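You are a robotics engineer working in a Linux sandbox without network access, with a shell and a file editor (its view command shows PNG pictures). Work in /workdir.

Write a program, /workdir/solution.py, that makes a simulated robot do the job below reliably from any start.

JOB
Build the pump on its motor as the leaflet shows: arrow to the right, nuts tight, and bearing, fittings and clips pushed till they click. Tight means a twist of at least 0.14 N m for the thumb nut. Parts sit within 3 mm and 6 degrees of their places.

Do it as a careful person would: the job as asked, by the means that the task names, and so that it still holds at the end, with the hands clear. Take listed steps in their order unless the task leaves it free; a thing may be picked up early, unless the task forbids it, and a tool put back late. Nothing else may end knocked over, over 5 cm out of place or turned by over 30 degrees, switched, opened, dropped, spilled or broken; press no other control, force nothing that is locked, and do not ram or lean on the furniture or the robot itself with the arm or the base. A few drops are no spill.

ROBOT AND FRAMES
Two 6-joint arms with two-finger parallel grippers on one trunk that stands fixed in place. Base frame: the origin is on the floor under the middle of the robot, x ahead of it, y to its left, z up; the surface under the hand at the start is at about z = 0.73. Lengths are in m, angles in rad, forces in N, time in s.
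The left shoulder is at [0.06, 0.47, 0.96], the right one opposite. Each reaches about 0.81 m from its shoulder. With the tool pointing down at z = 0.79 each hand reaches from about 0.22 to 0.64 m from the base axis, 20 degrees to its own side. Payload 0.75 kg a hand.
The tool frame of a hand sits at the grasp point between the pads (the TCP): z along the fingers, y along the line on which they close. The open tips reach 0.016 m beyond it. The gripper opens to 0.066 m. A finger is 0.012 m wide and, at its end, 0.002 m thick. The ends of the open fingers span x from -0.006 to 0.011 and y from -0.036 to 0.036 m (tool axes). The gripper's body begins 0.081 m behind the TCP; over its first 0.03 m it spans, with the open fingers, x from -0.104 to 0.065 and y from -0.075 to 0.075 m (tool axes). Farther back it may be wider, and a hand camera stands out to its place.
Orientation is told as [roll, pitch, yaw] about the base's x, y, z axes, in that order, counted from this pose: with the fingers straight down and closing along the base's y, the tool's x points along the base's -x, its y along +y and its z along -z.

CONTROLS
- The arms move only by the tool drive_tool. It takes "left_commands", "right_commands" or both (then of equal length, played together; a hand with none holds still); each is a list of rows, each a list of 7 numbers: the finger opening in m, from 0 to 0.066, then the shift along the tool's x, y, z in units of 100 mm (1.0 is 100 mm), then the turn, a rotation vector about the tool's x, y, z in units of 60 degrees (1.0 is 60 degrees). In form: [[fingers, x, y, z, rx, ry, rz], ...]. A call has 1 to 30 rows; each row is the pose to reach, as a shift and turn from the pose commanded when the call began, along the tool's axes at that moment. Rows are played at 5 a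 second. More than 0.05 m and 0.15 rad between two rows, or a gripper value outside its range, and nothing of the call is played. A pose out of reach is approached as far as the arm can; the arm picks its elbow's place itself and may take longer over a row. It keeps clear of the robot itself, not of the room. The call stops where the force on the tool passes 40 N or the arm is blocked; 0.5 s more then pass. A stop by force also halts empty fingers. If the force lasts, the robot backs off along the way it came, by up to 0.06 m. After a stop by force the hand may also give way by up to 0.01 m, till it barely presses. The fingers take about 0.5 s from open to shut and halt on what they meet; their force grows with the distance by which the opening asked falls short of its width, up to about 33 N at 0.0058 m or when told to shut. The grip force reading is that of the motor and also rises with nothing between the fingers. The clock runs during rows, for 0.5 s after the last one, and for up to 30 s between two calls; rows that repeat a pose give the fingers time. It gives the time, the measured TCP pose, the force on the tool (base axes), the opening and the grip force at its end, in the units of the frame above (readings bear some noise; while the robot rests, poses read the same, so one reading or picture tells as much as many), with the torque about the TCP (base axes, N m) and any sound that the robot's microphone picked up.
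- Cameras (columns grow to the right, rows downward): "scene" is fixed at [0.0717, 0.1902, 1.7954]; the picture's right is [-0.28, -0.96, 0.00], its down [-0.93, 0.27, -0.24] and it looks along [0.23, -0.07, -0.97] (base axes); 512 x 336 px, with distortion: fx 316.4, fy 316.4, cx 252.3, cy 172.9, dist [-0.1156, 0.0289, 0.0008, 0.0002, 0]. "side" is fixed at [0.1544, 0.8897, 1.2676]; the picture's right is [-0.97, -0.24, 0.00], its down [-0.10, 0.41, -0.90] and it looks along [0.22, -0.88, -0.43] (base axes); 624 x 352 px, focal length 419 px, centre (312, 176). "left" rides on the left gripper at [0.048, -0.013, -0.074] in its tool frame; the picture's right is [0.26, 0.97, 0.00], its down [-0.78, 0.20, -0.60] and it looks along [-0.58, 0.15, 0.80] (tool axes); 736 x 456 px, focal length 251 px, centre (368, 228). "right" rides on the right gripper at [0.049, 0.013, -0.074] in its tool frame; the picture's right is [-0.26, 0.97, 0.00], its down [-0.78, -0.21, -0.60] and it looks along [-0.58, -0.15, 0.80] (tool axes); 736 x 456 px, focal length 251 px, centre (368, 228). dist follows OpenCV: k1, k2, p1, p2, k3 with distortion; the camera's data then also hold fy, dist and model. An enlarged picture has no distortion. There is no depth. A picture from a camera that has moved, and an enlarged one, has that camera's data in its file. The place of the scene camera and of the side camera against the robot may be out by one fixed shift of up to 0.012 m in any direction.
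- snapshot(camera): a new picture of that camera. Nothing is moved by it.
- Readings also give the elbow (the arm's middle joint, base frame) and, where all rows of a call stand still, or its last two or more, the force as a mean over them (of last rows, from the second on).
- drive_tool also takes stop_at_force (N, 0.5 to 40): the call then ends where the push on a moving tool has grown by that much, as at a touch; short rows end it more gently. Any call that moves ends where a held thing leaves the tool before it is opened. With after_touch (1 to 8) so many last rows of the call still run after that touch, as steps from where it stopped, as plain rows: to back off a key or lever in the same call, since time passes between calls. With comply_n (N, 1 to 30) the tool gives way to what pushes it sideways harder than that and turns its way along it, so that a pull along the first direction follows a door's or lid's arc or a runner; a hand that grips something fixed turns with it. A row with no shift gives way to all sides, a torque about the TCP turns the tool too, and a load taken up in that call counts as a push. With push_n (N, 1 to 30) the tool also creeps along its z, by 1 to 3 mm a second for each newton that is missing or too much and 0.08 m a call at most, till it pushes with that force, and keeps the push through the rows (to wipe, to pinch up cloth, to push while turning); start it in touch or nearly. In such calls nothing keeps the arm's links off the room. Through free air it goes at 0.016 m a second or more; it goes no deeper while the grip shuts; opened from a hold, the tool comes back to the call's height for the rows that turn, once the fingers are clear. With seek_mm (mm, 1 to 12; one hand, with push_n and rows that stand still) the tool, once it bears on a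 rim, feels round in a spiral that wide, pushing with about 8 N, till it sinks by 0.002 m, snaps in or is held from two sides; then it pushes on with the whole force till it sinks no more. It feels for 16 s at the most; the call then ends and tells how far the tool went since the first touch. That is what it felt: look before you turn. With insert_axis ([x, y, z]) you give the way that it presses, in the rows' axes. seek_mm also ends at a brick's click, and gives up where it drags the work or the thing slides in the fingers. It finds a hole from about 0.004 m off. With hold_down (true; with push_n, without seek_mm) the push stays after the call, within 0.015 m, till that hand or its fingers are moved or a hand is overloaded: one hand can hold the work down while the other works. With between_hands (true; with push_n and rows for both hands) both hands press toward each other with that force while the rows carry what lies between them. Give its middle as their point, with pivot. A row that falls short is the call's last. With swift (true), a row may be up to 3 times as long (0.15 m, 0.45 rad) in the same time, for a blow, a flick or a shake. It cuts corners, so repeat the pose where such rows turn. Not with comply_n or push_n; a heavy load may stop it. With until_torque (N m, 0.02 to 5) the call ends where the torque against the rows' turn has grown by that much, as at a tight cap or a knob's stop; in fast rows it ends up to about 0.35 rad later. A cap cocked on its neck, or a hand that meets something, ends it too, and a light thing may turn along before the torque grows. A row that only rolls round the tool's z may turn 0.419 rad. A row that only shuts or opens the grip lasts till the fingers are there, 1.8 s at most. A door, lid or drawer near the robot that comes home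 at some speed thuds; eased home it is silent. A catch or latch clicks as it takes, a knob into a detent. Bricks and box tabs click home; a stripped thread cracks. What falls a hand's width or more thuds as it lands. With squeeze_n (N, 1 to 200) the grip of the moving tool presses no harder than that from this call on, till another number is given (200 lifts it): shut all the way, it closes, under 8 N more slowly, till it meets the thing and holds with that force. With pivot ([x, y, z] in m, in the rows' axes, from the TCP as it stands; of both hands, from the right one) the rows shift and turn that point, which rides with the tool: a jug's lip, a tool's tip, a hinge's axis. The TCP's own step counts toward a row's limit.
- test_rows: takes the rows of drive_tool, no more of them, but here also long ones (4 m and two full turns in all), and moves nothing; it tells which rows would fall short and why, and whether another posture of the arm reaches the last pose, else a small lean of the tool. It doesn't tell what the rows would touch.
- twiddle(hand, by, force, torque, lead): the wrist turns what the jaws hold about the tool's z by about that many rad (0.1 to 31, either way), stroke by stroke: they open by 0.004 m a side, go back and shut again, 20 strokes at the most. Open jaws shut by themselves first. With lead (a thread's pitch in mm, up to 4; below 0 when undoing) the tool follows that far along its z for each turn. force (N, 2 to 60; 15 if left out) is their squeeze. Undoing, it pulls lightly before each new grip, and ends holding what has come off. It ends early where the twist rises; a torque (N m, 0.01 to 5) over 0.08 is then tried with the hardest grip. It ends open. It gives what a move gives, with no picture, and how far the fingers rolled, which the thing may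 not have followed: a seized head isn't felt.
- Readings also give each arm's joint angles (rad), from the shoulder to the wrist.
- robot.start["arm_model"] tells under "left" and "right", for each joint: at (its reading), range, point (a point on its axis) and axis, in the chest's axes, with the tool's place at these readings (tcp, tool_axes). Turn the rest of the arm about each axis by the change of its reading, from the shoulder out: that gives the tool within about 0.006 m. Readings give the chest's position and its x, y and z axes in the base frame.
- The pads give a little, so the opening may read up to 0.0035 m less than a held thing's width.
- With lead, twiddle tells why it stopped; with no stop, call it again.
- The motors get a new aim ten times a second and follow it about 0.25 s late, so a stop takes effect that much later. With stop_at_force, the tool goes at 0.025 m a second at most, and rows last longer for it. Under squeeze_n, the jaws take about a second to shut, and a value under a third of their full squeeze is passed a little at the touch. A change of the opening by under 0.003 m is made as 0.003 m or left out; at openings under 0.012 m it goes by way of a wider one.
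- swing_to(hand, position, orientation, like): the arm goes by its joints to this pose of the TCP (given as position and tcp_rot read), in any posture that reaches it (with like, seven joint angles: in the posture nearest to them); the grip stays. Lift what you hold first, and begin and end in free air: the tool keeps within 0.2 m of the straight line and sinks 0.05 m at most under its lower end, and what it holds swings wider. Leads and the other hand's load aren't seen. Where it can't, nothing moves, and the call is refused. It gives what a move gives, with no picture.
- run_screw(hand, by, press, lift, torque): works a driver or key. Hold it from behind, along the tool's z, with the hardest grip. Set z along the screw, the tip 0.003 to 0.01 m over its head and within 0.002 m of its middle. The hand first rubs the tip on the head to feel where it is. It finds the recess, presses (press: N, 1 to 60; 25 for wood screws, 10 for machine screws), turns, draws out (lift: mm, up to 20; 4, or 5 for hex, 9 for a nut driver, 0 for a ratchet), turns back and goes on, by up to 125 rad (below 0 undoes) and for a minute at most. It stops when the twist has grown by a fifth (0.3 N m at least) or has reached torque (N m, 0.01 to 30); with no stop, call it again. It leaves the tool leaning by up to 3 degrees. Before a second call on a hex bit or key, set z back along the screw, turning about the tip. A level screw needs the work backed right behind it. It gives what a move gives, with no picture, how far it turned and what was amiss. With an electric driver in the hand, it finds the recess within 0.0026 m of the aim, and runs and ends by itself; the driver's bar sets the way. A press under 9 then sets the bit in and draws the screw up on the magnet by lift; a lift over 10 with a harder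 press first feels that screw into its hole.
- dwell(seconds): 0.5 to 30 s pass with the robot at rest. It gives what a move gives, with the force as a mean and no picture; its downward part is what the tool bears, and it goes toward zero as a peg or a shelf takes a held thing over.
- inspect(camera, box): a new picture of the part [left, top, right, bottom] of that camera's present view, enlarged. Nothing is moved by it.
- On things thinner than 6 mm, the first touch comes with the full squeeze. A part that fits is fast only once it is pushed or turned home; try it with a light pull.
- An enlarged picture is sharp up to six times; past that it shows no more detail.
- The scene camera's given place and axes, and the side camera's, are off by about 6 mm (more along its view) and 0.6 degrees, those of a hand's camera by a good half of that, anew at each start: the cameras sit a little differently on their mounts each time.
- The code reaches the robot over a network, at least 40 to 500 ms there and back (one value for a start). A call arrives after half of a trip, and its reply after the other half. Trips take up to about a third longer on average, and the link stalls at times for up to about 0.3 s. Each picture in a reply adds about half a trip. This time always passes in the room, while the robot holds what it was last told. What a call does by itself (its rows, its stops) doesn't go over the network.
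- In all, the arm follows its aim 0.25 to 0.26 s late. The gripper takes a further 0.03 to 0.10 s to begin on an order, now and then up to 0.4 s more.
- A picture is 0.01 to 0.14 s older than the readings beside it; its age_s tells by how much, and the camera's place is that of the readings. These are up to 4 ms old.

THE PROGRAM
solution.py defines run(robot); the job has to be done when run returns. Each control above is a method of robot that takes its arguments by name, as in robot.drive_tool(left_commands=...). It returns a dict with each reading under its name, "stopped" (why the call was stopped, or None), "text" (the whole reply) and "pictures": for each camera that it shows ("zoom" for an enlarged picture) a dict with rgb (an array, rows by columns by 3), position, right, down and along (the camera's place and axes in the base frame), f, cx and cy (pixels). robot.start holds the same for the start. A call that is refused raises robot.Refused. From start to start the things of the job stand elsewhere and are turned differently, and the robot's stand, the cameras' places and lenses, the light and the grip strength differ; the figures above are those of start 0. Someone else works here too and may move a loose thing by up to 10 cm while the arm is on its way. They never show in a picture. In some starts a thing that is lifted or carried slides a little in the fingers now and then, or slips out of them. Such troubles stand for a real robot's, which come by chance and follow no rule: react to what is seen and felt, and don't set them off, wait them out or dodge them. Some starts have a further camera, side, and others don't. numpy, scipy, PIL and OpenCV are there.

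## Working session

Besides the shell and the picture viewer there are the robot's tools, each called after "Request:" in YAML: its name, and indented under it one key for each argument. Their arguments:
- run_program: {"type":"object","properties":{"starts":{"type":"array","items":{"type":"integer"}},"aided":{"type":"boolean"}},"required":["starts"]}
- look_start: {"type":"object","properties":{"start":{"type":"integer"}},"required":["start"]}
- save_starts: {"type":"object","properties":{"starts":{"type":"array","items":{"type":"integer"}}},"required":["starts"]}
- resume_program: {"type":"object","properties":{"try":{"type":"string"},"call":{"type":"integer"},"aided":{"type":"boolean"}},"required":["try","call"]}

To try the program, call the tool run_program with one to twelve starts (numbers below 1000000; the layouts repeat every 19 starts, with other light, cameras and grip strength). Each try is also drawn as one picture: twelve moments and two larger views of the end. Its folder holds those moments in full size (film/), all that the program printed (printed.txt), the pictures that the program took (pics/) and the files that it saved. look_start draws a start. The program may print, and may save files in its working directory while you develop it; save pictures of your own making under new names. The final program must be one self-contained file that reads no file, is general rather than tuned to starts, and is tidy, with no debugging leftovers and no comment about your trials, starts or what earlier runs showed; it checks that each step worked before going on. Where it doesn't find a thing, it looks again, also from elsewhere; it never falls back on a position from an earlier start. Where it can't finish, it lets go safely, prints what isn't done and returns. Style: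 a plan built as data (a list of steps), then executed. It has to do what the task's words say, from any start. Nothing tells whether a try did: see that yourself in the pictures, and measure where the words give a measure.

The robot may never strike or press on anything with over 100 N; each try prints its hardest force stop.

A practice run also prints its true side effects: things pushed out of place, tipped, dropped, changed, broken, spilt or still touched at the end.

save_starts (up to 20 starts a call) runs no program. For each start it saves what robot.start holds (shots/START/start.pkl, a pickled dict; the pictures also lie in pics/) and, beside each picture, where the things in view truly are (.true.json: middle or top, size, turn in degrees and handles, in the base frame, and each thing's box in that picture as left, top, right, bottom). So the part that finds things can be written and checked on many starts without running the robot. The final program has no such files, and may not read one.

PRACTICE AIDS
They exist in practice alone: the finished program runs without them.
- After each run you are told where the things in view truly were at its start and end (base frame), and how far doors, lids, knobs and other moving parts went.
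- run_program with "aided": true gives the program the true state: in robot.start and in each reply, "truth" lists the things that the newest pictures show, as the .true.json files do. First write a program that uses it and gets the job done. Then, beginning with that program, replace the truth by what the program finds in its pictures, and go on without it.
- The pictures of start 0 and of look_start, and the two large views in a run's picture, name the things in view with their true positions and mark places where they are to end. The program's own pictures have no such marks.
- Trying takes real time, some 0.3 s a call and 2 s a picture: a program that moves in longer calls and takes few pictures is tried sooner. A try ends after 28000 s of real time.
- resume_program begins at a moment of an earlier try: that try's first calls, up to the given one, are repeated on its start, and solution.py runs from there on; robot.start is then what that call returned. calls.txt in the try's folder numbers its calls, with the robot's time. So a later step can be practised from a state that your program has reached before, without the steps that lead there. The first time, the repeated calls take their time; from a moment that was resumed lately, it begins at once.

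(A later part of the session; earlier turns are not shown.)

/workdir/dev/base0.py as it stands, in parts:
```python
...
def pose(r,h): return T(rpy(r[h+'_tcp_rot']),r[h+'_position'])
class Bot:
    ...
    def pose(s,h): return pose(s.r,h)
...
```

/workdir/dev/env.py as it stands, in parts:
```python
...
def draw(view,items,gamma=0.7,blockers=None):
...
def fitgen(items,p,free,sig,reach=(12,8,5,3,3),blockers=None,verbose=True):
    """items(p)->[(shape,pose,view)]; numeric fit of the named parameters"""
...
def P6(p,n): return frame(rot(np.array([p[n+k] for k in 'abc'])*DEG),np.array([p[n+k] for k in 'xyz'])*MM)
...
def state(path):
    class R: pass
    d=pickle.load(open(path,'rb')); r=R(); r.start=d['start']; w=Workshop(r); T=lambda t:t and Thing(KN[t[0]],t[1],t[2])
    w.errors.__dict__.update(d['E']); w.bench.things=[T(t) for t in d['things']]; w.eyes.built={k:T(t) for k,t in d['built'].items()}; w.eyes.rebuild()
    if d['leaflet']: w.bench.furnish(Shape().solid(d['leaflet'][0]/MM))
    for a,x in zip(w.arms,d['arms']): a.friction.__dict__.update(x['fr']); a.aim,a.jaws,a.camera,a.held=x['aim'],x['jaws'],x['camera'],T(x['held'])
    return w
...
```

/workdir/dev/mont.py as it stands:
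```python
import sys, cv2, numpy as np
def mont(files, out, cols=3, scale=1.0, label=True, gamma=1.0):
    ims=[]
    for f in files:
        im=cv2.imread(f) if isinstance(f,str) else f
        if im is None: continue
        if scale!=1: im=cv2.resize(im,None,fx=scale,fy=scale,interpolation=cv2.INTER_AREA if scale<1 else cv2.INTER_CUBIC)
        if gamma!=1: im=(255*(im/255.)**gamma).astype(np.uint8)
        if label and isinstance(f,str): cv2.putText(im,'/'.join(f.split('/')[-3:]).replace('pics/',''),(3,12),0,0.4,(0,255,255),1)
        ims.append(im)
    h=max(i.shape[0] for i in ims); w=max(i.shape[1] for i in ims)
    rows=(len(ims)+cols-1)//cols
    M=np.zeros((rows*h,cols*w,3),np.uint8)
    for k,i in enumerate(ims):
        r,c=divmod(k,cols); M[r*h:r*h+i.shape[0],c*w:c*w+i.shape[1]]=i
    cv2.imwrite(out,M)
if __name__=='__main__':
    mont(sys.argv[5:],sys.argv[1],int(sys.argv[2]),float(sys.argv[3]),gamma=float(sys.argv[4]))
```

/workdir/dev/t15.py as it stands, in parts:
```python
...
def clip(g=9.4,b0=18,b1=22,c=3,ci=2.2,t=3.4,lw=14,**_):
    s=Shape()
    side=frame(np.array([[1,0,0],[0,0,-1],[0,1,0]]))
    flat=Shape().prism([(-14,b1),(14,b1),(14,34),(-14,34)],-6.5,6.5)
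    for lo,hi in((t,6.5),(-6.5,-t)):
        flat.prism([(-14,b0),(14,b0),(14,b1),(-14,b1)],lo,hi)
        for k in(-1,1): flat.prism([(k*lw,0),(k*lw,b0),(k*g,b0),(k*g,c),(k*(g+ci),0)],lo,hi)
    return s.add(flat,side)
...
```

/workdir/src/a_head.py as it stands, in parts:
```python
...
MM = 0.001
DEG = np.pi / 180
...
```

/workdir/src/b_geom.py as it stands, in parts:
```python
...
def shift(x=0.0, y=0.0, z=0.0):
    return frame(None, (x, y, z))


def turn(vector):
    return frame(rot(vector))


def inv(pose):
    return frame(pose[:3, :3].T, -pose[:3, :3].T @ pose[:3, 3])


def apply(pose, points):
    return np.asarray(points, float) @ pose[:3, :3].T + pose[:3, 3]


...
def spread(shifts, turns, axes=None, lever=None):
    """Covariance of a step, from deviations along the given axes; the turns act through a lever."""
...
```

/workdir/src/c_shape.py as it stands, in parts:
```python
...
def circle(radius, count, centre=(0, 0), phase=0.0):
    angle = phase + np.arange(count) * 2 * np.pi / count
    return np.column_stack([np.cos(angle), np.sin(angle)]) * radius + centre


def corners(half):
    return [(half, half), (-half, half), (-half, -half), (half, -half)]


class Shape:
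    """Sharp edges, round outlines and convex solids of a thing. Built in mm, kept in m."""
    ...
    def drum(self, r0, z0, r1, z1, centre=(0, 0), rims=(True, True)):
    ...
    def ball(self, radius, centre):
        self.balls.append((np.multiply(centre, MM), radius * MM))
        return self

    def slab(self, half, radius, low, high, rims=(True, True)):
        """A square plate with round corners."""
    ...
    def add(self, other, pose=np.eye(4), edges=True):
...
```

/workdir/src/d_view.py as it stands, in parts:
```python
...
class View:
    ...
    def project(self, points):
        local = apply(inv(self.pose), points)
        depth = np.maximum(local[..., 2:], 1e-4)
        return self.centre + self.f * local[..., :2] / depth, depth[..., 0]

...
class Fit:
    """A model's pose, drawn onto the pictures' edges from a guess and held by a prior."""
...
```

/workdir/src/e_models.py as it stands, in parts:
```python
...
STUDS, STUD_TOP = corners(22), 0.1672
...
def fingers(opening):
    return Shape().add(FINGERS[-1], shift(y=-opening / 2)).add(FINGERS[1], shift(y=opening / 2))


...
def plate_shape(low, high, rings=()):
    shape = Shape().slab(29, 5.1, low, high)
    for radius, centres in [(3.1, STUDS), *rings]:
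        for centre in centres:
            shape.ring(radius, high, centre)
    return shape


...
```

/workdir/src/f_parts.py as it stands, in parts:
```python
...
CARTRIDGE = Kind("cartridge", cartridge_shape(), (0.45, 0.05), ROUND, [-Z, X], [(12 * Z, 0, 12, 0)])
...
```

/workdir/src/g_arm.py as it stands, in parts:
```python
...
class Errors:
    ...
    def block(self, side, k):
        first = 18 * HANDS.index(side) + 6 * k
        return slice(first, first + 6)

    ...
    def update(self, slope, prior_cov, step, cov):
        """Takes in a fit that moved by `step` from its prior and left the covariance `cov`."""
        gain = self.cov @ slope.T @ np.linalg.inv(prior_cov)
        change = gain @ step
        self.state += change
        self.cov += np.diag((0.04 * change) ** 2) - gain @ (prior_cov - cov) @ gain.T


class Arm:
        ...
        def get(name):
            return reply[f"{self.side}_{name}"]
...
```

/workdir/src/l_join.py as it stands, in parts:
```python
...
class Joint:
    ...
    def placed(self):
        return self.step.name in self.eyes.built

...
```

```bash
cd /workdir && cat src/l_join.py; for f in hook.py x_a.py x_t.py env.py t38.py o.sh build.sh; do echo "## $f"; cat dev/$f; done
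```

```text
# ---------------------------------------------------------------- joining parts

PUSHES = (10, 16, 22, 28, 33)


class Step:
    """A part of the pump: its seat on its parent, over what length it slides in and with what play (all in mm),
    and how it is made fast."""

    def __init__(self, name, kind, parent, seat, entry, play, finish, axes=None):
        self.name, self.kind, self.parent, self.finish = name, kind, parent, finish
        self.seat, self.entry, self.play = frame(axes, np.multiply(seat, MM)), entry * MM, play * MM


class Joint:
    """The work on one step. Poses are in the motor's frame; every part goes in against its own z."""

    def __init__(self, shop, step):
        self.shop, self.eyes, self.step, self.kind = shop, shop.eyes, step, step.kind
        self.seat = (self.eyes.built[step.parent].pose if step.parent else np.eye(4)) @ step.seat
        self.way, self.arm, self.clicks = -self.seat[:3, 2], None, 0
        self.lead = max(step.entry + 0.015, (STUD_TOP + 0.01 - self.seat[2, 3]) * self.seat[2, 2])

    def world(self, distance=0.0, aside=(0, 0)):
        """The part's pose so far before its seat, in the base frame."""
        return self.shop.errors.motor() @ self.seat @ shift(*aside, distance)

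    def tool(self, distance, aside=(0, 0)):
        return self.world(distance, aside) @ inv(self.arm.held.pose)

    def clicked(self):
        return sum(arm.clicks for arm in self.shop.arms) > self.clicks

    def look(self):
        """Sees the held part and the pump in one picture; gives the step from the seat to the part."""
        arm = self.arm
        view = self.eyes.pump_top(arm, self.kind, inv(self.shop.errors.motor()) @ arm.tool() @ arm.held.pose)
        self.eyes.see_load(arm, view)
        self.eyes.see_pump(arm, view)
        miss = gap(self.kind.twin(inv(self.world()) @ arm.tool() @ arm.held.pose, np.eye(4)), np.eye(4))
        log("   J", (miss * KK).round(1), "F", arm.force.round())
        return miss

    def bring(self):
        """Takes the part to where its way in begins, turned as suits the hand."""
        shop, lift = self.shop, -self.way * self.lead
        self.arm = arm = next((arm for arm in shop.arms if arm.held), None) or shop.fetch(self.kind, [self.world()], lift)
        pose = Place(shop.bench, [arm], self.kind, [self.world()], lift, RELEASE_PLAY, grasps=[arm.held]).choice()[2]
        self.seat = inv(shop.errors.motor()) @ pose
        shop.go(arm, self.tool(self.lead))
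        for _ in range(3):
            if norm(self.look()[:2]) < 0.0025:
                return
            arm.glide(self.tool(self.lead))
        raise Setback(f"the {self.step.name} can't be held over its place")

    def line_up(self, aside):
        for _ in range(4):
            self.arm.glide(self.tool(self.step.entry + 0.004, aside), 0.006, free=False)
            miss = self.look()
            if norm(miss[:2] - aside) < self.step.play and norm(miss[3:]) < 1.2 * DEG:
                return

    def enter(self, depth=0.003):
        """Tries the part in its seat's mouth, a little to one side each time, till it goes in."""
        step = self.step
        self.clicks = sum(arm.clicks for arm in self.shop.arms)
        for aside in [np.zeros(2)] * 2 + list(circle(1.2 * step.play, 5)[[0, 2, 4, 1, 3]]):
            self.line_up(aside)
            for beyond in (0.002, 0.005):
                self.arm.glide(self.tool(step.entry - depth - beyond, aside), 0.002, free=False)
                if self.look()[2] < step.entry - depth:
                    return
        raise Setback(f"the {step.name} doesn't go in")

    def lean(self, force):
        self.arm.press(force * self.shop.errors.motor()[:3, :3] @ self.way, (self.arm.tool() @ self.arm.held.pose)[:3, 3])

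    def slide(self, short, forces=(3, 6)):
        """Slides the part on till it is no more than `short` from its seat."""
        if self.step.entry > 0.02:
            self.arm.glide(self.tool(0.011), 0.006, free=False)
            self.look()
        self.arm.glide(self.tool(short - 0.002), 0.003, free=False)
        for force in forces:
            if self.look()[2] < short or self.clicked():
                return True
            self.lean(force)
        self.arm.ease()
        return self.look()[2] < short

    def release(self):
        """Lets go, draws back and lists the part where it is seen; gives its distance from the seat."""
        arm = self.arm
        arm.ease()
        self.shop.let_go(arm)
        arm.glide(raised(arm.tool(), 0.03))
        return self.check(arm)

    def check(self, arm, distance=0.0):
        self.eyes.built.pop(self.step.name, None)
        self.eyes.rebuild()
        seen = self.eyes.see_on_pump(arm, self.kind, self.seat @ shift(z=distance), self.way)
        if seen is None:
            raise Setback(f"the {self.step.name} isn't seen in its place")
        miss = gap(inv(self.seat) @ seen, np.eye(4))
        log("   CHECK", self.step.name, miss * KK)
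        pose = self.seat @ moved(np.eye(4), (*np.clip(miss[:2], -0.0008, 0.0008), miss[2] * (miss[2] > 0.001), 0, 0, miss[5]))
        nominal = (self.eyes.built[self.step.parent].pose if self.step.parent else np.eye(4)) @ self.step.seat
        self.eyes.built[self.step.name] = Thing(self.kind, self.kind.twin(pose, nominal))
        self.eyes.rebuild()
        return miss[2]

    def push(self):
        """Pushes the part with the fingertips, harder and harder, till it clicks."""
        shop, part = self.shop, self.eyes.built[self.step.name]
        arm, grasp, pose = Place(shop.bench, shop.arms, self.kind, [shop.errors.motor() @ part.pose],
                                 -0.02 * self.way, 0, grasps=self.kind.pushes).choice()
        pose = inv(shop.errors.motor()) @ pose
        log("   PUSH", arm.side, grasp.lean / DEG, grasp.width)

        def tool(distance):
            return shop.errors.motor() @ pose @ shift(z=distance) @ inv(grasp.pose)
        shop.go(arm, tool(self.lead))
        arm.grip(grasp.width)
        for distance in (self.lead, 0.003, 0.001, 0.001):
            self.eyes.see_pump(arm, self.eyes.pump_top(arm, self.kind, pose))
            miss = apply(inv(shop.errors.motor() @ pose) @ arm.tool(), grasp.tip) - apply(inv(grasp.pose), grasp.tip)
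            log("   tip", miss * 1000)
            if norm(miss[:2]) < 0.001 and miss[2] < 0.006:
                break
            arm.glide(tool(min(distance, 0.003)), 0.006, free=False)
        arm.glide(tool(-0.005), 0.002, free=False)
        for force in PUSHES:
            arm.press(force * shop.errors.motor()[:3, :3] @ self.way, apply(arm.tool(), grasp.tip))
            log("   pushed", force, arm.force, apply(inv(shop.errors.motor() @ pose) @ arm.tool(), grasp.tip) * 1000)
            if self.clicked() or arm.reply["stopped"]:
                break
        arm.ease()
        arm.glide(tool(0.025))
        return self.check(arm)

    def placed(self):
        return self.step.name in self.eyes.built

    def recover(self):
        """Gets the hands free of whatever went wrong, and looks at what lies below them."""
        shop = self.shop
        for arm in shop.arms:
            if shop.parked(arm):
                continue
            arm.ease()
            if arm.held and arm.opening < 0.6 * arm.held.width:
                shop.let_go(arm)
            if arm.held and norm((arm.tool() @ arm.held.pose - self.world())[:3, 3]) < self.lead:
                arm.glide(self.tool(self.lead), 0.005, free=False)
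            if not arm.held:
                shop.look_at(arm, np.append(arm.tool()[:2, 3], TABLE), lean=0.1, distance=0.33)
                shop.bench.scan(arm)


def lay(joint, short=0.001):
    joint.bring()
    joint.enter()
    joint.slide(short)
    joint.release()


def drape(joint):
    lay(joint, 0.004)


def click(joint):
    if not joint.placed():
        joint.bring()
        joint.enter()
        joint.slide(0.0005, (5, 10))
        joint.release()
    if not joint.clicked():
        joint.push()


def screw(joint):
    pass


PLAN = [
    Step("bearing", BEARING, None, (0, 0, 90), 11, 0.8, click),
    Step("bearing housing", HOUSING, None, (0, 0, 90), 77, 1.1, lay),
    Step("diaphragm", DIAPHRAGM, None, (0, 0, 104), 55, 1.1, drape),
    Step("valve plate", VALVE_PLATE, None, (0, 0, 115), 52, 1.1, lay),
    *(Step(f"cartridge {k + 1}", CARTRIDGE, "valve plate", (*bore, 4), 8, 0.6, lay)
      for k, bore in enumerate(BORES[[0, 1, 3, 2]])),
    Step("cover", COVER, None, (0, 0, 127), 40, 1.1, lay, rot(-90 * DEG * Z)),
    *(Step(f"thumb nut {k + 1}", NUT, None, (*stud, 157), 10, 0.8, screw) for k, stud in enumerate(STUDS)),
    *(Step(f"fitting {k + 1}", FITTING, "cover", (30 * s, 0, 15), 10, 0.7, click, align(Z, s * X))
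      for k, s in enumerate((1, -1))),
    *(Step(f"clip {k + 1}", CLIP, "cover", (40 * s, 0, 6), 13, 0.5, click, rot(90 * DEG * Z))
      for k, s in enumerate((1, -1))),
]
## hook.py
import os,pickle,time,sys,json
sys.path.insert(0,'/workdir/dev')
np.set_printoptions(precision=2,suppress=True,linewidth=200)
KK=np.array([1000]*3+[57.3]*3)
_out=open('out.txt','w'); _t0=time.time(); _calls=[0]
def log(*a):
    print(f'[{_calls[0]} {time.time()-_t0:.0f}s]',*a,file=_out); _out.flush()
def draw(view,items,gamma=0.7,blockers=None):
    im=(255*(view.rgb[:,:,::-1]/255.)**gamma).astype(np.uint8).copy()
    for shape,pose in items:
        t=Trace(shape,pose,view,blockers).search(3)
        if not len(t.points): continue
        m,w=t.misses(pose,1.5)
        for p,ww in zip(t.pixels,w): cv2.circle(im,(int(p[0]*16),int(p[1]*16)),18,(0,255,0) if ww>0.3 else (255,0,255),-1,cv2.LINE_AA,4)
    return im
_n=[0]
def drawfit(fit,name):
    os.makedirs('fits',exist_ok=True); t=fit.traces[0]; im=(255*(t.view.rgb[:,:,::-1]/255.)**.7).astype(np.uint8).copy()
    if len(t.points):
        w=t.misses(fit.pose,1.5)[1]
        for p,ww in zip(t.view.project(apply(fit.pose,t.points))[0],w): cv2.circle(im,(int(p[0]*16),int(p[1]*16)),18,(0,255,0) if ww>0.3 else (255,0,255),-1,cv2.LINE_AA,4)
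    _n[0]+=1; f=f'fits/{_n[0]:04d}_{name}.jpg'; cv2.putText(im,f'{_n[0]} {name} s={fit.support:.2f} z={fit.surprise:.1f}',(4,448),0,.6,(0,255,255),2); cv2.imwrite(f,im,[1,88]); return _n[0]
class Proxy:
    def __init__(s,r): s._r=r; s.start=s.first=r.start; s.Refused=r.Refused; s.last=r.start
    def __getattr__(s,n):
        f=getattr(s._r,n)
        def g(**k):
            _calls[0]+=1; r=f(**k)
            if 'truth' in r: s.truth=r['truth']
            extra=[x for x in r if 'sound' in x or 'hear' in x]
            if r.get('stopped') or extra: log('   ROBOT',n,r.get('stopped'),[(x,r[x]) for x in extra])
            s.last=r; return r
        return g
def pack(v): return (cv2.imencode('.jpg',v.rgb,[1,97,cv2.IMWRITE_JPEG_SAMPLING_FACTOR,cv2.IMWRITE_JPEG_SAMPLING_FACTOR_444])[1],v.f,v.centre,v.pose)
def keep_scan(g,marked):
    os.makedirs('fits',exist_ok=True); _n[0]+=1
    px,d=g.view.project(GRID); im=(255*(sample(g.view.rgb,px)[:,:,::-1]/255.)**.7).astype(np.uint8); im[~g.view.holds(px)|(d<.05)]=0
    im=np.ascontiguousarray(im); cv2.drawContours(im,cv2.findContours(marked,cv2.RETR_LIST,cv2.CHAIN_APPROX_NONE)[0],-1,(0,255,0),1)
    cv2.imwrite(f'fits/{_n[0]:04d}_scan.jpg',im[::-1,::-1],[1,88]); log('scan',_n[0],g.wood)
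def note(name,fit): log(name,drawfit(fit,name),f's={fit.support:.2f} z={fit.surprise:.1f} n={fit.count}',fit.pose[:3,3]*1000)
def start_no(): return int(os.getcwd().split('start')[-1].split('_')[0])
def true_things():
    import glob; out={}
    for f in glob.glob(f'/workdir/shots/{start_no()%19}/pics/*.true.json'):
        for t in json.load(open(f))['things']: out[(t['name'],tuple(t['centre']))]=t
    return list(out.values())
def check_things(things):
    left=list(things)
    for t in true_things():
        c=np.array(t['centre']); near=[x for x in left if norm((x.middle()-c)[:2])<.02 and x.kind is not HOLDER]
        if not near: log('MISSING',t['name'],c); continue
        x=min(near,key=lambda x:norm(x.middle()-c)); left.remove(x)
        tilt=angle_between(x.pose[:3,2],Z)/DEG
        log('ok ' if x.kind.name.split()[-1] in t['name'] and abs(tilt-t['tilt'])<20 else 'WRONG',t['name'],x.kind.name,(x.middle()-c)*1000,t['tilt'],round(tilt))
    for x in left: log('EXTRA',x.kind.name,x.middle()*1000)
KN={k.name:k for k in KINDS}
def save(w,tag,extra=None):
    T=lambda t:t and (t.kind.name,t.pose,t.width)
    d=dict(start=w.robot.first,calls=_calls[0],E=w.errors.__dict__,things=[T(t) for t in w.bench.things],built={k:T(t) for k,t in w.eyes.built.items()},
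           leaflet=w.bench.furniture.hulls[1:],arms=[dict(fr={k:v for k,v in a.friction.__dict__.items() if k!='linkage'},aim=a.aim,jaws=a.jaws,camera=a.camera,held=T(a.held)) for a in w.arms],extra=extra)
    pickle.dump(d,open(f'state_{tag}.pkl','wb')); log('SAVED',tag,'call',_calls[0],'clock',w.robot.last.get('clock'))
def restore(robot,path):
    d=pickle.load(open(path,'rb')); now=robot.start; robot.start=robot.first=d['start']; w=Workshop(robot); _calls[0]=d['calls']
    T=lambda t:t and Thing(KN[t[0]],t[1],t[2])
    w.errors.__dict__.update(d['E']); w.bench.things=[T(t) for t in d['things']]; w.eyes.built={k:T(t) for k,t in d['built'].items()}; w.eyes.rebuild()
    if d['leaflet']: w.bench.furnish(Shape().solid(d['leaflet'][0]/MM))
    for a,x in zip(w.arms,d['arms']):
        a.friction.__dict__.update(x['fr']); a.aim,a.jaws,a.camera,a.held=x['aim'],x['jaws'],x['camera'],T(x['held'])
        if 'left_opening' in now: a.read(now)
    if 'left_opening' not in now:
        r=robot.dwell(seconds=.5); [a.read(r) for a in w.arms]
    return w,d['extra']
def zoom(w,name,cam='side',point=None,r=.06):
    p=w.robot.first['pictures'].get(cam)
    if p is None: return
    v=View(p); px,d=v.project(apply(w.errors.motor(),.12*Z) if point is None else point); h=max(r*v.f/d,v.size[1]/12); hw=h*v.size[0]/v.size[1]
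    px=np.clip(px,(hw,h),v.size-(hw,h)); z=w.robot.inspect(camera=cam,box=[int(x) for x in(px[0]-hw,px[1]-h,px[0]+hw,px[1]+h)])['pictures']['zoom']
    _n[0]+=1; cv2.imwrite(f'fits/{_n[0]:04d}_{cam}_{name}.jpg',(255*(np.asarray(z['rgb'])[:,:,::-1]/255.)**.7).astype(np.uint8)); log('zoom',_n[0],name)
os.makedirs('fits',exist_ok=True)
VERBOSE=[False]
def trace_move(arm,goal,before,way):
    if VERBOSE[0]:
        J=arm.linkage.jacobian(arm.joints); f=lambda v:' '.join(f'{x:6.1f}' for x in v*1000)
        log('   want',f(goal-before),'| over',f(arm.joints-goal),'| mm',f(J[:3]@(arm.joints-goal)),'| E',f(arm.friction.state[:3]),'| mu',arm.friction.state[18:])
## x_a.py
def do(w,steps,tries=4):
    for step in steps:
        log('STEP',step.name); j=Joint(w,step)
        for k in range(tries):
            try: step.finish(j); break
            except Setback as e:
                log('SETBACK',e); zoom(w,'setback'); save(w,'setback')
                if k==tries-1: return
                j.recover()
        zoom(w,'done'); save(w,step.name.replace(' ','_'))
    return True
def other_views(w,arm,point,tag,looks=((0,.9,.17),(.7,.8,.17),(-.6,.7,.18)),r=.045,own=True):
    o=w.arms[arm is w.arms[0]]; V=[]
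    pts=point+np.array([(x,y,z) for x in(-1,1) for y in(-1,1) for z in(-1,1)])*r*.6
    if own: v=arm.look(pts,.003); V.append(pack(v.placed(inv(w.errors.motor())@arm.tool()@v.pose)))
    for yaw,lean,d in looks:
        axes=leaning(heading(point-o.linkage.shoulder)+yaw*o.outward,lean); ray=axes@o.camera[:3,:3]@unit([0,-.42,1])
        try: travel(w.bench,o,within_reach(o,frame(axes,point-ray*d-axes@o.camera[:3,3])))
        except Setback as e: log(e); continue
        v=o.look(pts,.003); V.append(pack(v.placed(inv(w.errors.motor())@o.tool()@v.pose)))
    pickle.dump((V,arm.held and inv(w.errors.motor())@arm.tool()@arm.held.pose),open(f'views_{tag}.pkl','wb')); w.park(o)
## x_t.py
def run(robot):
    w,_=restore(Proxy(robot),'/workdir/runs/024_start0/state_valve_plate.pkl'); VERBOSE[0]=True
    j=Joint(w,PLAN[4]); j.bring(); log(inv(w.errors.motor())@j.arm.tool()); j.line_up(np.zeros(2)); save(w,'cart_held',(j.arm.side,j.seat))
    other_views(w,j.arm,apply(w.errors.motor(),.125*Z),'cart',((0,1.1,.22),(.7,1.,.22),(-.6,1.,.22)))
    j.look(); j.enter(); j.slide(.001); j.release(); save(w,'cartridge_1')
## env.py
import glob,sys,pickle,os,json,time
for _f in sorted(glob.glob('/workdir/src/*.py')):
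    exec(compile(open(_f).read(),_f,'exec'),globals())
np.set_printoptions(precision=3,suppress=True,linewidth=170)
sys.path.insert(0,'/workdir/dev')
from mont import mont
def draw(view,items,gamma=0.7,blockers=None):
    im=(255*(view.rgb[:,:,::-1]/255.)**gamma).astype(np.uint8).copy()
    for shape,pose in items:
        t=Trace(shape,pose,view,blockers).search(3)
        if not len(t.points): continue
        m,w=t.misses(pose,1.5)
        for p,ww in zip(t.pixels,w):
            cv2.circle(im,(int(p[0]*16),int(p[1]*16)),20,(0,255,0) if ww>0.3 else (255,0,255),-1,cv2.LINE_AA,4)
    return im
def loadlog(n):
    d=glob.glob(f'/workdir/runs/{n:03d}_*')[0]
    return pickle.load(open(d+'/log.pkl','rb'))
def zooms(log): return [r['pictures']['zoom'] for n,k,r in log if n=='inspect']
def fitparams(build,params,free,views,poses,cov,iters=4,reach=(12,8,5,3,3),blockers=None,sig=2.0):
    """joint fit of shape parameters and one pose per view"""
    params=dict(params); p0=dict(params); pri=list(poses); poses=list(poses); hold=np.linalg.inv(cov)
    for R in reach:
        sh=build(**params); alts=[build(**{**params,k:params[k]+1e-3}) for k in free]
        n=len(free); N=n+6*len(views)
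        data=[]
        for v,P in zip(views,poses):
            t=Trace(sh,P,v,blockers,spacing=3).search(R); eye=apply(inv(P),v.pose[:3,3])
            base=sh.outline(eye)[0]
            D=np.array([(a.outline(eye)[0][t.index]-t.points)/1e-3 if len(a.outline(eye)[0])==len(base) else 0*t.points for a in alts]).reshape(n,len(t.index),3)
            data.append((t,t.points.copy(),D))
        dp=np.zeros(n)
        for scale in np.geomspace(.6*R,max(.25*R,.8),6):
            H=np.zeros((N,N)); g=np.zeros(N); H[:n,:n]+=np.eye(n)/sig**2; g[:n]+=np.array([p0[k]-params[k] for k in free]-dp)/sig**2
            for i,(t,pts,D) in enumerate(data):
                t.points=pts+np.tensordot(dp,D,1); P=poses[i]
                m,w=t.misses(P,scale); J=t.jacobian(P); Jp=np.einsum('ij,kij->ik',J[:,:3]@P[:3,:3],D)
                A=np.zeros((len(m),N)); A[:,:n]=Jp; A[:,n+6*i:n+6*i+6]=J
                H+=(A.T*w)@A/scale**2; g+=(A.T*w)@m/scale**2
                s=slice(n+6*i,n+6*i+6); H[s,s]+=hold; g[s]+=hold@gap(pri[i],P)
            d=np.linalg.solve(H,g); dp+=d[:n]
            poses=[moved(P,d[n+6*i:n+6*i+6]) for i,P in enumerate(poses)]
        for k,x in zip(free,dp): params[k]+=x
    sd=np.sqrt(np.diag(np.linalg.inv(H))[:n])
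    print(', '.join(f'{k}={params[k]:.2f}({s:.2f})' for k,s in zip(free,sd)))
    return params,poses
def fitgen(items,p,free,sig,reach=(12,8,5,3,3),blockers=None,verbose=True):
    """items(p)->[(shape,pose,view)]; numeric fit of the named parameters"""
    p=dict(p); p0=dict(p); s=np.array([sig.get(k,2.) if isinstance(sig,dict) else sig for k in free])
    for R in reach:
        base=items(p); alts=[items({**p,k:p[k]+1e-3}) for k in free]; data=[]
        for i,(sh,P,v) in enumerate(base):
            t=Trace(sh,P,v,blockers,spacing=3).search(R)
            if not len(t.points): continue
            J=np.zeros((len(t.points),len(free))); n0=len(sh.outline(apply(inv(P),v.pose[:3,3]))[0])
            for j,a in enumerate(alts):
                sh2,P2,v2=a[i]; o=sh2.outline(apply(inv(P2),v2.pose[:3,3]))[0]
                if len(o)==n0: J[:,j]=((v2.project(apply(P2,o[t.index]))[0]-t.pixels)*t.normals).sum(1)/1e-3
            data.append((t,P,J,t.offsets.copy()))
        dp=np.zeros(len(free))
        for scale in np.geomspace(.6*R,max(.25*R,.8),7):
            H=np.diag(1/s**2); g=(np.array([p0[k]-p[k] for k in free])-dp)/s**2; W=[]
            for t,P,J,o in data:
                t.offsets=o-(J@dp)[:,None]; m,w=t.misses(P,scale); H=H+(J.T*w)@J/scale**2; g=g+(J.T*w)@m/scale**2; W.append(w.mean())
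            dp+=np.linalg.solve(H,g)
        for k,x in zip(free,dp): p[k]+=x
    sd=np.sqrt(np.diag(np.linalg.inv(H)))
    if verbose: print(', '.join(f'{k}={p[k]:.2f}({x:.2f})' for k,x in zip(free,sd)),'| support',np.round(W,2))
    return p
def P6(p,n): return frame(rot(np.array([p[n+k] for k in 'abc'])*DEG),np.array([p[n+k] for k in 'xyz'])*MM)
def scatter(xs,ys,title='',size=(310,230),cols=None,lines=False):
    im=np.full((size[1],size[0],3),255,np.uint8); xs=np.asarray(xs,float); ys=np.asarray(ys,float)
    x0,x1,y0,y1=xs.min(),xs.max()+1e-9,ys.min(),ys.max()+1e-9
    P=lambda x,y:(int(10+(x-x0)/(x1-x0)*(size[0]-20)),int(size[1]-10-(y-y0)/(y1-y0)*(size[1]-35)))
    cv2.line(im,P(0,y0),P(0,y1),(200,200,200)); cv2.line(im,P(x0,0),P(x1,0),(200,200,200))
    for k,(x,y) in enumerate(zip(xs,ys)):
        cv2.circle(im,P(x,y),2,cols[k] if cols is not None else (0,0,0),-1)
        if lines and k: cv2.line(im,P(xs[k-1],ys[k-1]),P(x,y),(150,150,150))
    cv2.putText(im,f'{title} x[{x0:.1f},{x1:.1f}] y[{y0:.1f},{y1:.1f}]',(3,12),0,.38,(0,0,180),1); cv2.rectangle(im,(0,0),size,(0,0,0))
    return im
def note(*a): pass
def keep_scan(*a): pass
log=print
def unpack(p):
    v=object.__new__(View); v.__dict__.update(rgb=cv2.imdecode(p[0],1),f=p[1],centre=p[2],pose=p[3],size=np.array([736,456]),cache={}); return v
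def truth(s):
    out={}
    for f in glob.glob(f'/workdir/shots/{s%19}/pics/*.true.json'):
        for t in json.load(open(f))['things']: out[(t['name'],tuple(t['centre']))]=t
    return list(out.values())
def pic(run,n):
    f=glob.glob(f'/workdir/runs/{run}/pics/{n:03d}_*.png')[0]; d=json.load(open(f[:-3]+'json')); d['rgb']=cv2.imread(f)[:,:,::-1].copy()
    return d
KN={k.name:k for k in KINDS}
def trace_move(*a): pass
def state(path):
    class R: pass
    d=pickle.load(open(path,'rb')); r=R(); r.start=d['start']; w=Workshop(r); T=lambda t:t and Thing(KN[t[0]],t[1],t[2])
    w.errors.__dict__.update(d['E']); w.bench.things=[T(t) for t in d['things']]; w.eyes.built={k:T(t) for k,t in d['built'].items()}; w.eyes.rebuild()
    if d['leaflet']: w.bench.furnish(Shape().solid(d['leaflet'][0]/MM))
    for a,x in zip(w.arms,d['arms']): a.friction.__dict__.update(x['fr']); a.aim,a.jaws,a.camera,a.held=x['aim'],x['jaws'],x['camera'],T(x['held'])
    return w
def on_pump(w,run,n,shape=None):
    """view posed in the motor frame"""
    v=View(pic(run,n)); M=w.errors.motor()
    f=locate(shape or w.eyes.pump,[v],[moved(M,(0,0,0,*t)) for t in tilts(4*DEG)],spread(.03,5*DEG),.04,tries=6)
    return v.placed(inv(f.pose)@v.pose),f.support
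## t38.py
from env import *
w=state('../runs/025_start0/state_cart_held.pkl'); V,held=pickle.load(open('../runs/025_start0/views_cart.pkl','rb')); V=[unpack(v) for v in V]
print(held[:3,3]*1000)
for i,v in enumerate(V):
    f=locate(w.eyes.pump,[v],[np.eye(4)],spread(.003,1*DEG),.004); V[i]=v.placed(inv(f.pose)@v.pose); print(round(f.support,2),V[i].pose[:3,3])
tool=V[0].pose@inv(w.arms[0].camera); B=Shape().add(fingers(.0101),tool,edges=False)
f=Fit(CARTRIDGE.shape,V[1:],held,held,spread(.003,3*DEG),B,(16,10,5,3)); print(f.support,f.pose[:3,3]*1000)
pickle.dump(([(v.rgb,v.f,v.centre,v.pose) for v in V],f.pose,tool),open('cart.pkl','wb'))
ims=[draw(v,[(w.eyes.pump,np.eye(4)),(CARTRIDGE.shape,f.pose)],.7,B) for v in V]
cv2.imwrite('m.png',np.vstack([np.hstack(ims[:2]),np.hstack(ims[2:4])]))
## o.sh
#!/bin/bash
# o.sh RUN [pattern to keep]
cut -c1-${W:-170} /workdir/runs/$1*/out.txt | grep -v '^\[[0-9]* [0-9]*s\] \(load\|sight\|  *\[\|patch\|scan\|zoom\|fingers\|spot\|ok \|[a-z_]* [0-9]* s=\)' | grep -v "${X:-want}" | sed 's/  */ /g'
## build.sh
#!/bin/bash
# usage: build.sh [extra dev files]  -> /workdir/solution.py
cd /workdir; { for f in src/*.py; do cat $f; echo; echo; done; for f in "$@"; do cat dev/$f; echo; done; } > solution.py; python3 -m py_compile solution.py && wc -l solution.py
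```

```bash
cd /workdir/dev && cat > t39.py <<'E'
from env import *
import copy
raw,cp,tool=pickle.load(open('cart.pkl','rb')); V=[]
for rgb,f,c,p in raw:
    v=object.__new__(View); v.__dict__.update(rgb=rgb,f=f,centre=c,pose=p,size=np.array([736,456]),cache={}); V.append(v)
B=Shape().add(fingers(.0101),tool,edges=False)
def pump(p):
    s=Shape().slab(29,5,85,90).drum(29.5,32,29.5,85,rims=(True,False))
    for st in STUDS: s.drum(2.3,90,2.3,p['st'],st,rims=(False,False)).ball(2.3,(*st,p['st']))
    s.add(plate_shape(0,22),shift(p['hx']*MM,p['hy']*MM,p['hz']*MM)@turn(p['hc']*DEG*Z))
    s.add(plate_shape(0,12,[(p['rb'],circle(p['bc'],4))]),shift(p['vx']*MM,p['vy']*MM,p['vz']*MM)@turn(p['vc']*DEG*Z))
    s.add(Shape().block(corners(28.5),112,115),edges=False)
    return s
def cart(p):
    r,h=p['r'],p['h']
    return Shape().drum(r-.6,0,r,.6,rims=(True,False)).drum(r,.6,r,h-.6).drum(r,h-.6,r-.6,h,rims=(False,False)).drum(p['r2'],h,p['r2'],h+p['h2'])
p=dict(st=164,hx=0,hy=0,hz=90,hc=0,vx=0,vy=0,vz=115.5,vc=0,rb=6.38,bc=16,r=6,h=17,r2=4.6,h2=.7)
for i in range(4): p.update({f'{i}{k}':0 for k in 'xyzabc'})
p.update({f'c{k}':0 for k in 'xyzabc'})
def items(p):
    s=pump(p); out=[]
    for i,v in enumerate(V):
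        c=shift(z=.12); w=v.placed(c@P6(p,str(i))@inv(c)@v.pose)
        S=Shape().add(s).add(cart(p),cp@P6(p,'c'))
        out.append((S,np.eye(4),w))
    return out
free=[k for k in p if k not in('hz','cc','hx','hy','hc')]
p=fitgen(items,p,free,{k:(4 if k[-1] in 'xyz' else 1.5) for k in free},reach=(12,10,8,5,3,3),blockers=B)
ims=[draw(v,[(s,P)],.7,B) for s,P,v in items(p)]
cv2.imwrite('m.png',np.vstack([np.hstack(ims[:2]),np.hstack(ims[2:4])]))
print((cp@P6(p,'c'))[:3,3]*1000)
E
python3 t39.py
```

```text
st=164.37(0.05), vx=-0.34(0.01), vy=-0.79(0.02), vz=116.23(0.01), vc=-0.04(0.03), rb=6.30(0.01), bc=15.97(0.02), r=6.24(0.04), h=19.42(0.09), r2=4.43(0.08), h2=0.12(0.07), 0x=0.19(0.02), 0y=-0.57(0.02), 0z=1.20(0.03), 0a=-0.25(0.04), 0b=0.23(0.03), 0c=-0.08(0.03), 1x=-1.85(0.04), 1y=-2.70(0.05), 1z=2.12(0.03), 1a=-0.39(0.02), 1b=0.17(0.02), 1c=-0.29(0.03), 2x=-0.93(0.07), 2y=-0.36(0.02), 2z=1.57(0.03), 2a=-0.29(0.02), 2b=0.09(0.03), 2c=-0.17(0.03), 3x=-0.11(0.02), 3y=-3.01(0.06), 3z=2.13(0.03), 3a=-0.41(0.03), 3b=0.07(0.02), 3c=-0.07(0.04), cx=-2.14(0.06), cy=0.42(0.09), cz=1.72(0.07), ca=-1.59(0.37), cb=-0.51(0.29) | support [0.64 0.68 0.66 0.72]
[ 15.778  -0.614 133.837]
```

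View /workdir/dev/m.png

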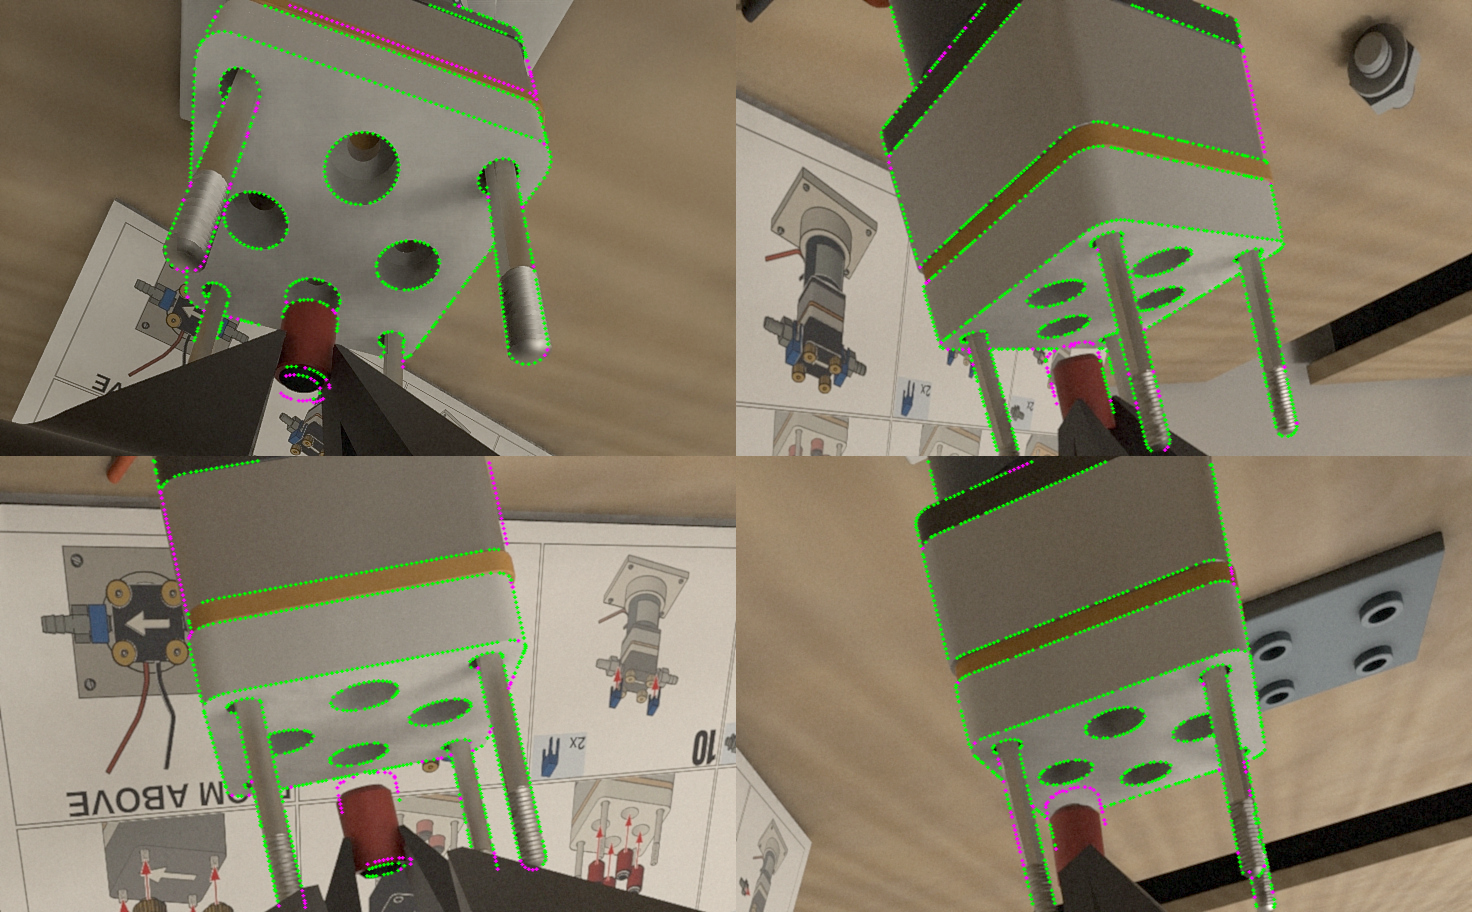

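```bash
cd /workdir/dev && cat >> t39.py <<'E'
p.update(cz=5,h=16,r=6,r2=4.6,h2=.7,cx=-2.5)
f2=['cx','cy','cz','ca','cb','r','h','r2','h2']
def items2(p):
    return [(cart(p),cp@P6(p,'c'),v) for _,_,v in I]
I=items(p)
p=fitgen(items2,p,f2,{k:(4 if k[-1] in 'xyz' else 1.5) for k in free},reach=(12,10,8,5,3,3),blockers=B)
ims=[]
for s,P,v in items2(p):
    im=draw(v,[(s,P)],.6,B); c=v.project(apply(P,.008*Z))[0].astype(int); c=np.clip(c,(90,90),(736-90,456-90))
    ims.append(cv2.resize(im[c[1]-90:c[1]+90,c[0]-90:c[0]+90],None,fx=2,fy=2))
cv2.imwrite('m.png',np.hstack(ims))
C=cp@P6(p,'c'); print(C[:3,3]*1000); w=state('../runs/025_start0/state_cart_held.pkl')
tool=I[0][2].pose@inv(w.arms[0].camera); print('true in hand',apply(inv(tool)@C,[[0,0,0],[0,0,.017]])*1000); print('est',apply(w.arms[0].held.pose,[[0,0,0],[0,0,.017]])*1000)
E
python3 t39.py; python3 - <<'E'
import json,glob
seen=set()
for f in glob.glob('/workdir/shots/2/pics/*.true.json')+glob.glob('/workdir/shots/0/pics/*.true.json'):
    for t in json.load(open(f))['things']:
        k=(t['name'].rstrip(' 1234'),t.get('tilt'))
        if k not in seen: seen.add(k); print({a:b for a,b in t.items() if a!='box'})
E
```

```text
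st=164.37(0.05), vx=-0.34(0.01), vy=-0.79(0.02), vz=116.23(0.01), vc=-0.04(0.03), rb=6.30(0.01), bc=15.97(0.02), r=6.24(0.04), h=19.42(0.09), r2=4.43(0.08), h2=0.12(0.07), 0x=0.19(0.02), 0y=-0.57(0.02), 0z=1.20(0.03), 0a=-0.25(0.04), 0b=0.23(0.03), 0c=-0.08(0.03), 1x=-1.85(0.04), 1y=-2.70(0.05), 1z=2.12(0.03), 1a=-0.39(0.02), 1b=0.17(0.02), 1c=-0.29(0.03), 2x=-0.93(0.07), 2y=-0.36(0.02), 2z=1.57(0.03), 2a=-0.29(0.02), 2b=0.09(0.03), 2c=-0.17(0.03), 3x=-0.11(0.02), 3y=-3.01(0.06), 3z=2.13(0.03), 3a=-0.41(0.03), 3b=0.07(0.02), 3c=-0.07(0.04), cx=-2.14(0.06), cy=0.42(0.09), cz=1.72(0.07), ca=-1.59(0.37), cb=-0.51(0.29) | support [0.64 0.68 0.66 0.72]
[ 15.778  -0.614 133.837]
cx=-3.43(0.06), cy=2.37(0.09), cz=4.81(0.04), ca=-0.28(0.40), cb=0.45(0.35), r=5.84(0.04), h=16.72(0.06), r2=5.54(0.14), h2=-0.14(0.13) | support [0.14 0.58 0.53 0.14]
[ 13.871  -1.906 136.944]
true in hand [[ 7.21  -0.983 23.508]
 [ 0.154 -1.345  8.046]]
est [[ 6.797  0.418 27.903]
 [-0.118  0.112 12.376]]
{'name': 'bearing housing', 'centre': [0.539, 0.272, 0.741], 'size': [0.058, 0.058, 0.022], 'yaw': 15.0, 'tilt': 0, 'foot_top_z': [0.73, 0.752]}
{'name': 'pump diaphragm', 'centre': [0.596, 0.185, 0.735], 'size': [0.058, 0.058, 0.011], 'yaw': -14.0, 'tilt': 0, 'foot_top_z': [0.73, 0.741]}
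{'name': 'valve plate', 'centre': [0.334, 0.124, 0.736], 'size': [0.058, 0.058, 0.012], 'yaw': 28.0, 'tilt': 0, 'foot_top_z': [0.73, 0.742]}
{'name': 'valve cartridge', 'centre': [0.302, 0.295, 0.739], 'size': [0.012, 0.012, 0.018], 'yaw': -126.0, 'tilt': 0, 'foot_top_z': [0.73, 0.748]}
{'name': 'pump cover', 'centre': [0.449, -0.28, 0.745], 'size': [0.058, 0.058, 0.03], 'yaw': 4.0, 'tilt': 0, 'foot_top_z': [0.73, 0.76]}
{'name': 'drive bearing', 'centre': [0.452, 0.323, 0.737], 'size': [0.029, 0.029, 0.014], 'yaw': 17.0, 'tilt': 0, 'foot_top_z': [0.73, 0.744]}
{'name': 'thumb nut', 'centre': [0.336, 0.019, 0.737], 'size': [0.02, 0.02, 0.014], 'yaw': 69.0, 'tilt': 0, 'foot_top_z': [0.73, 0.744]}
{'name': 'port fitting', 'centre': [0.409, 0.529, 0.742], 'size': [0.024, 0.028, 0.054], 'yaw': 108.0, 'tilt': 90, 'foot_top_z': [0.73, 0.754]}
{'name': 'port clip', 'centre': [0.569, -0.013, 0.737], 'size': [0.013, 0.028, 0.034], 'yaw': -76.0, 'tilt': 90, 'foot_top_z': [0.73, 0.743]}
{'name': 'valve cartridge', 'centre': [0.386, -0.007, 0.736], 'size': [0.012, 0.012, 0.018], 'yaw': -105.0, 'tilt': 90, 'foot_top_z': [0.729, 0.743]}
```

View /workdir/dev/m.png

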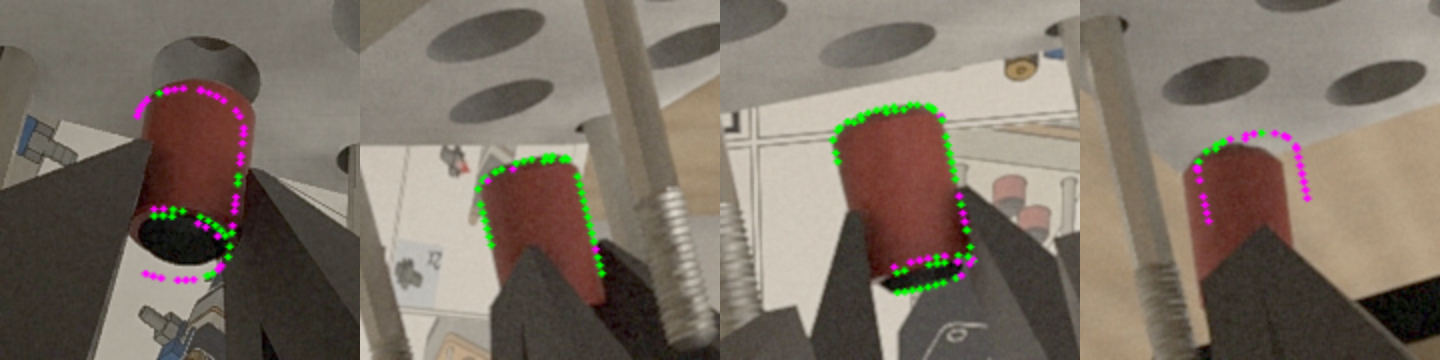

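```bash
cd /workdir/dev && cat >> t39.py <<'E'
VV=[v for _,_,v in I]; print(VV[0].pose[:3,3]*1000)
best=[]
for dx,dy,dz in itertools.product((-2,0,2),(-2,0,2),(3,5)):
    g=shift(dx*MM,dy*MM,dz*MM)@cp
    f=Fit(CARTRIDGE.shape,VV,g,g,spread(.004,3*DEG),B,(10,5,3)); best.append((f.support,f.pose))
best.sort(key=lambda b:-b[0]); print([(round(s,2),(P[:3,3]*1000).round(1)) for s,P in best[:4]])
cp=best[0][1]; p.update({f'c{k}':0 for k in 'xyzabc'}); p.update(h=17,r=6,r2=4.6,h2=.7)
p=fitgen(items2,p,f2,{k:(4 if k[-1] in 'xyz' else 1.5) for k in free},reach=(5,3,3),blockers=B)
ims=[]
for s,P,v in items2(p):
    im=draw(v,[(s,P)],.6,B); c=v.project(apply(P,.008*Z))[0].astype(int); c=np.clip(c,(90,90),(736-90,456-90))
    ims.append(cv2.resize(im[c[1]-90:c[1]+90,c[0]-90:c[0]+90],None,fx=2,fy=2))
cv2.imwrite('m.png',np.hstack(ims))
C=cp@P6(p,'c'); print(C[:3,3]*1000);print('true in hand',apply(inv(tool)@C,[[0,0,0],[0,0,.017]])*1000)
f=Fit(CARTRIDGE.shape,VV[:1],C,C,spread(.004,3*DEG),B,(5,3)); print('own only',f.support,f.pose[:3,3]*1000, np.sqrt(np.diag(f.cov))*1000)
E
python3 t39.py | tail -8
```

```text
 [-0.118  0.112 12.376]]
[-61.162 -12.466 206.389]
[(0.41, array([ 14.2,  -1.8, 136.9])), (0.4, array([ 14.1,  -1.9, 136.9])), (0.38, array([ 14.8,  -0.9, 136.7])), (0.35, array([ 16.4,   1. , 135.9]))]
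cx=0.01(0.07), cy=0.01(0.10), cz=0.05(0.04), ca=-0.46(0.40), cb=-0.15(0.34), r=5.86(0.04), h=16.77(0.06), r2=4.64(0.12), h2=0.70(1.50) | support [0.15 0.61 0.57 0.13]
[ 14.172  -1.826 136.947]
true in hand [[ 6.933 -0.902 23.626]
 [ 0.322 -1.457  7.974]]
own only 0.44930328598188435 [ 11.471  -1.272 137.986] [ 1.035  0.257  1.137 19.277 26.679 52.316]
```

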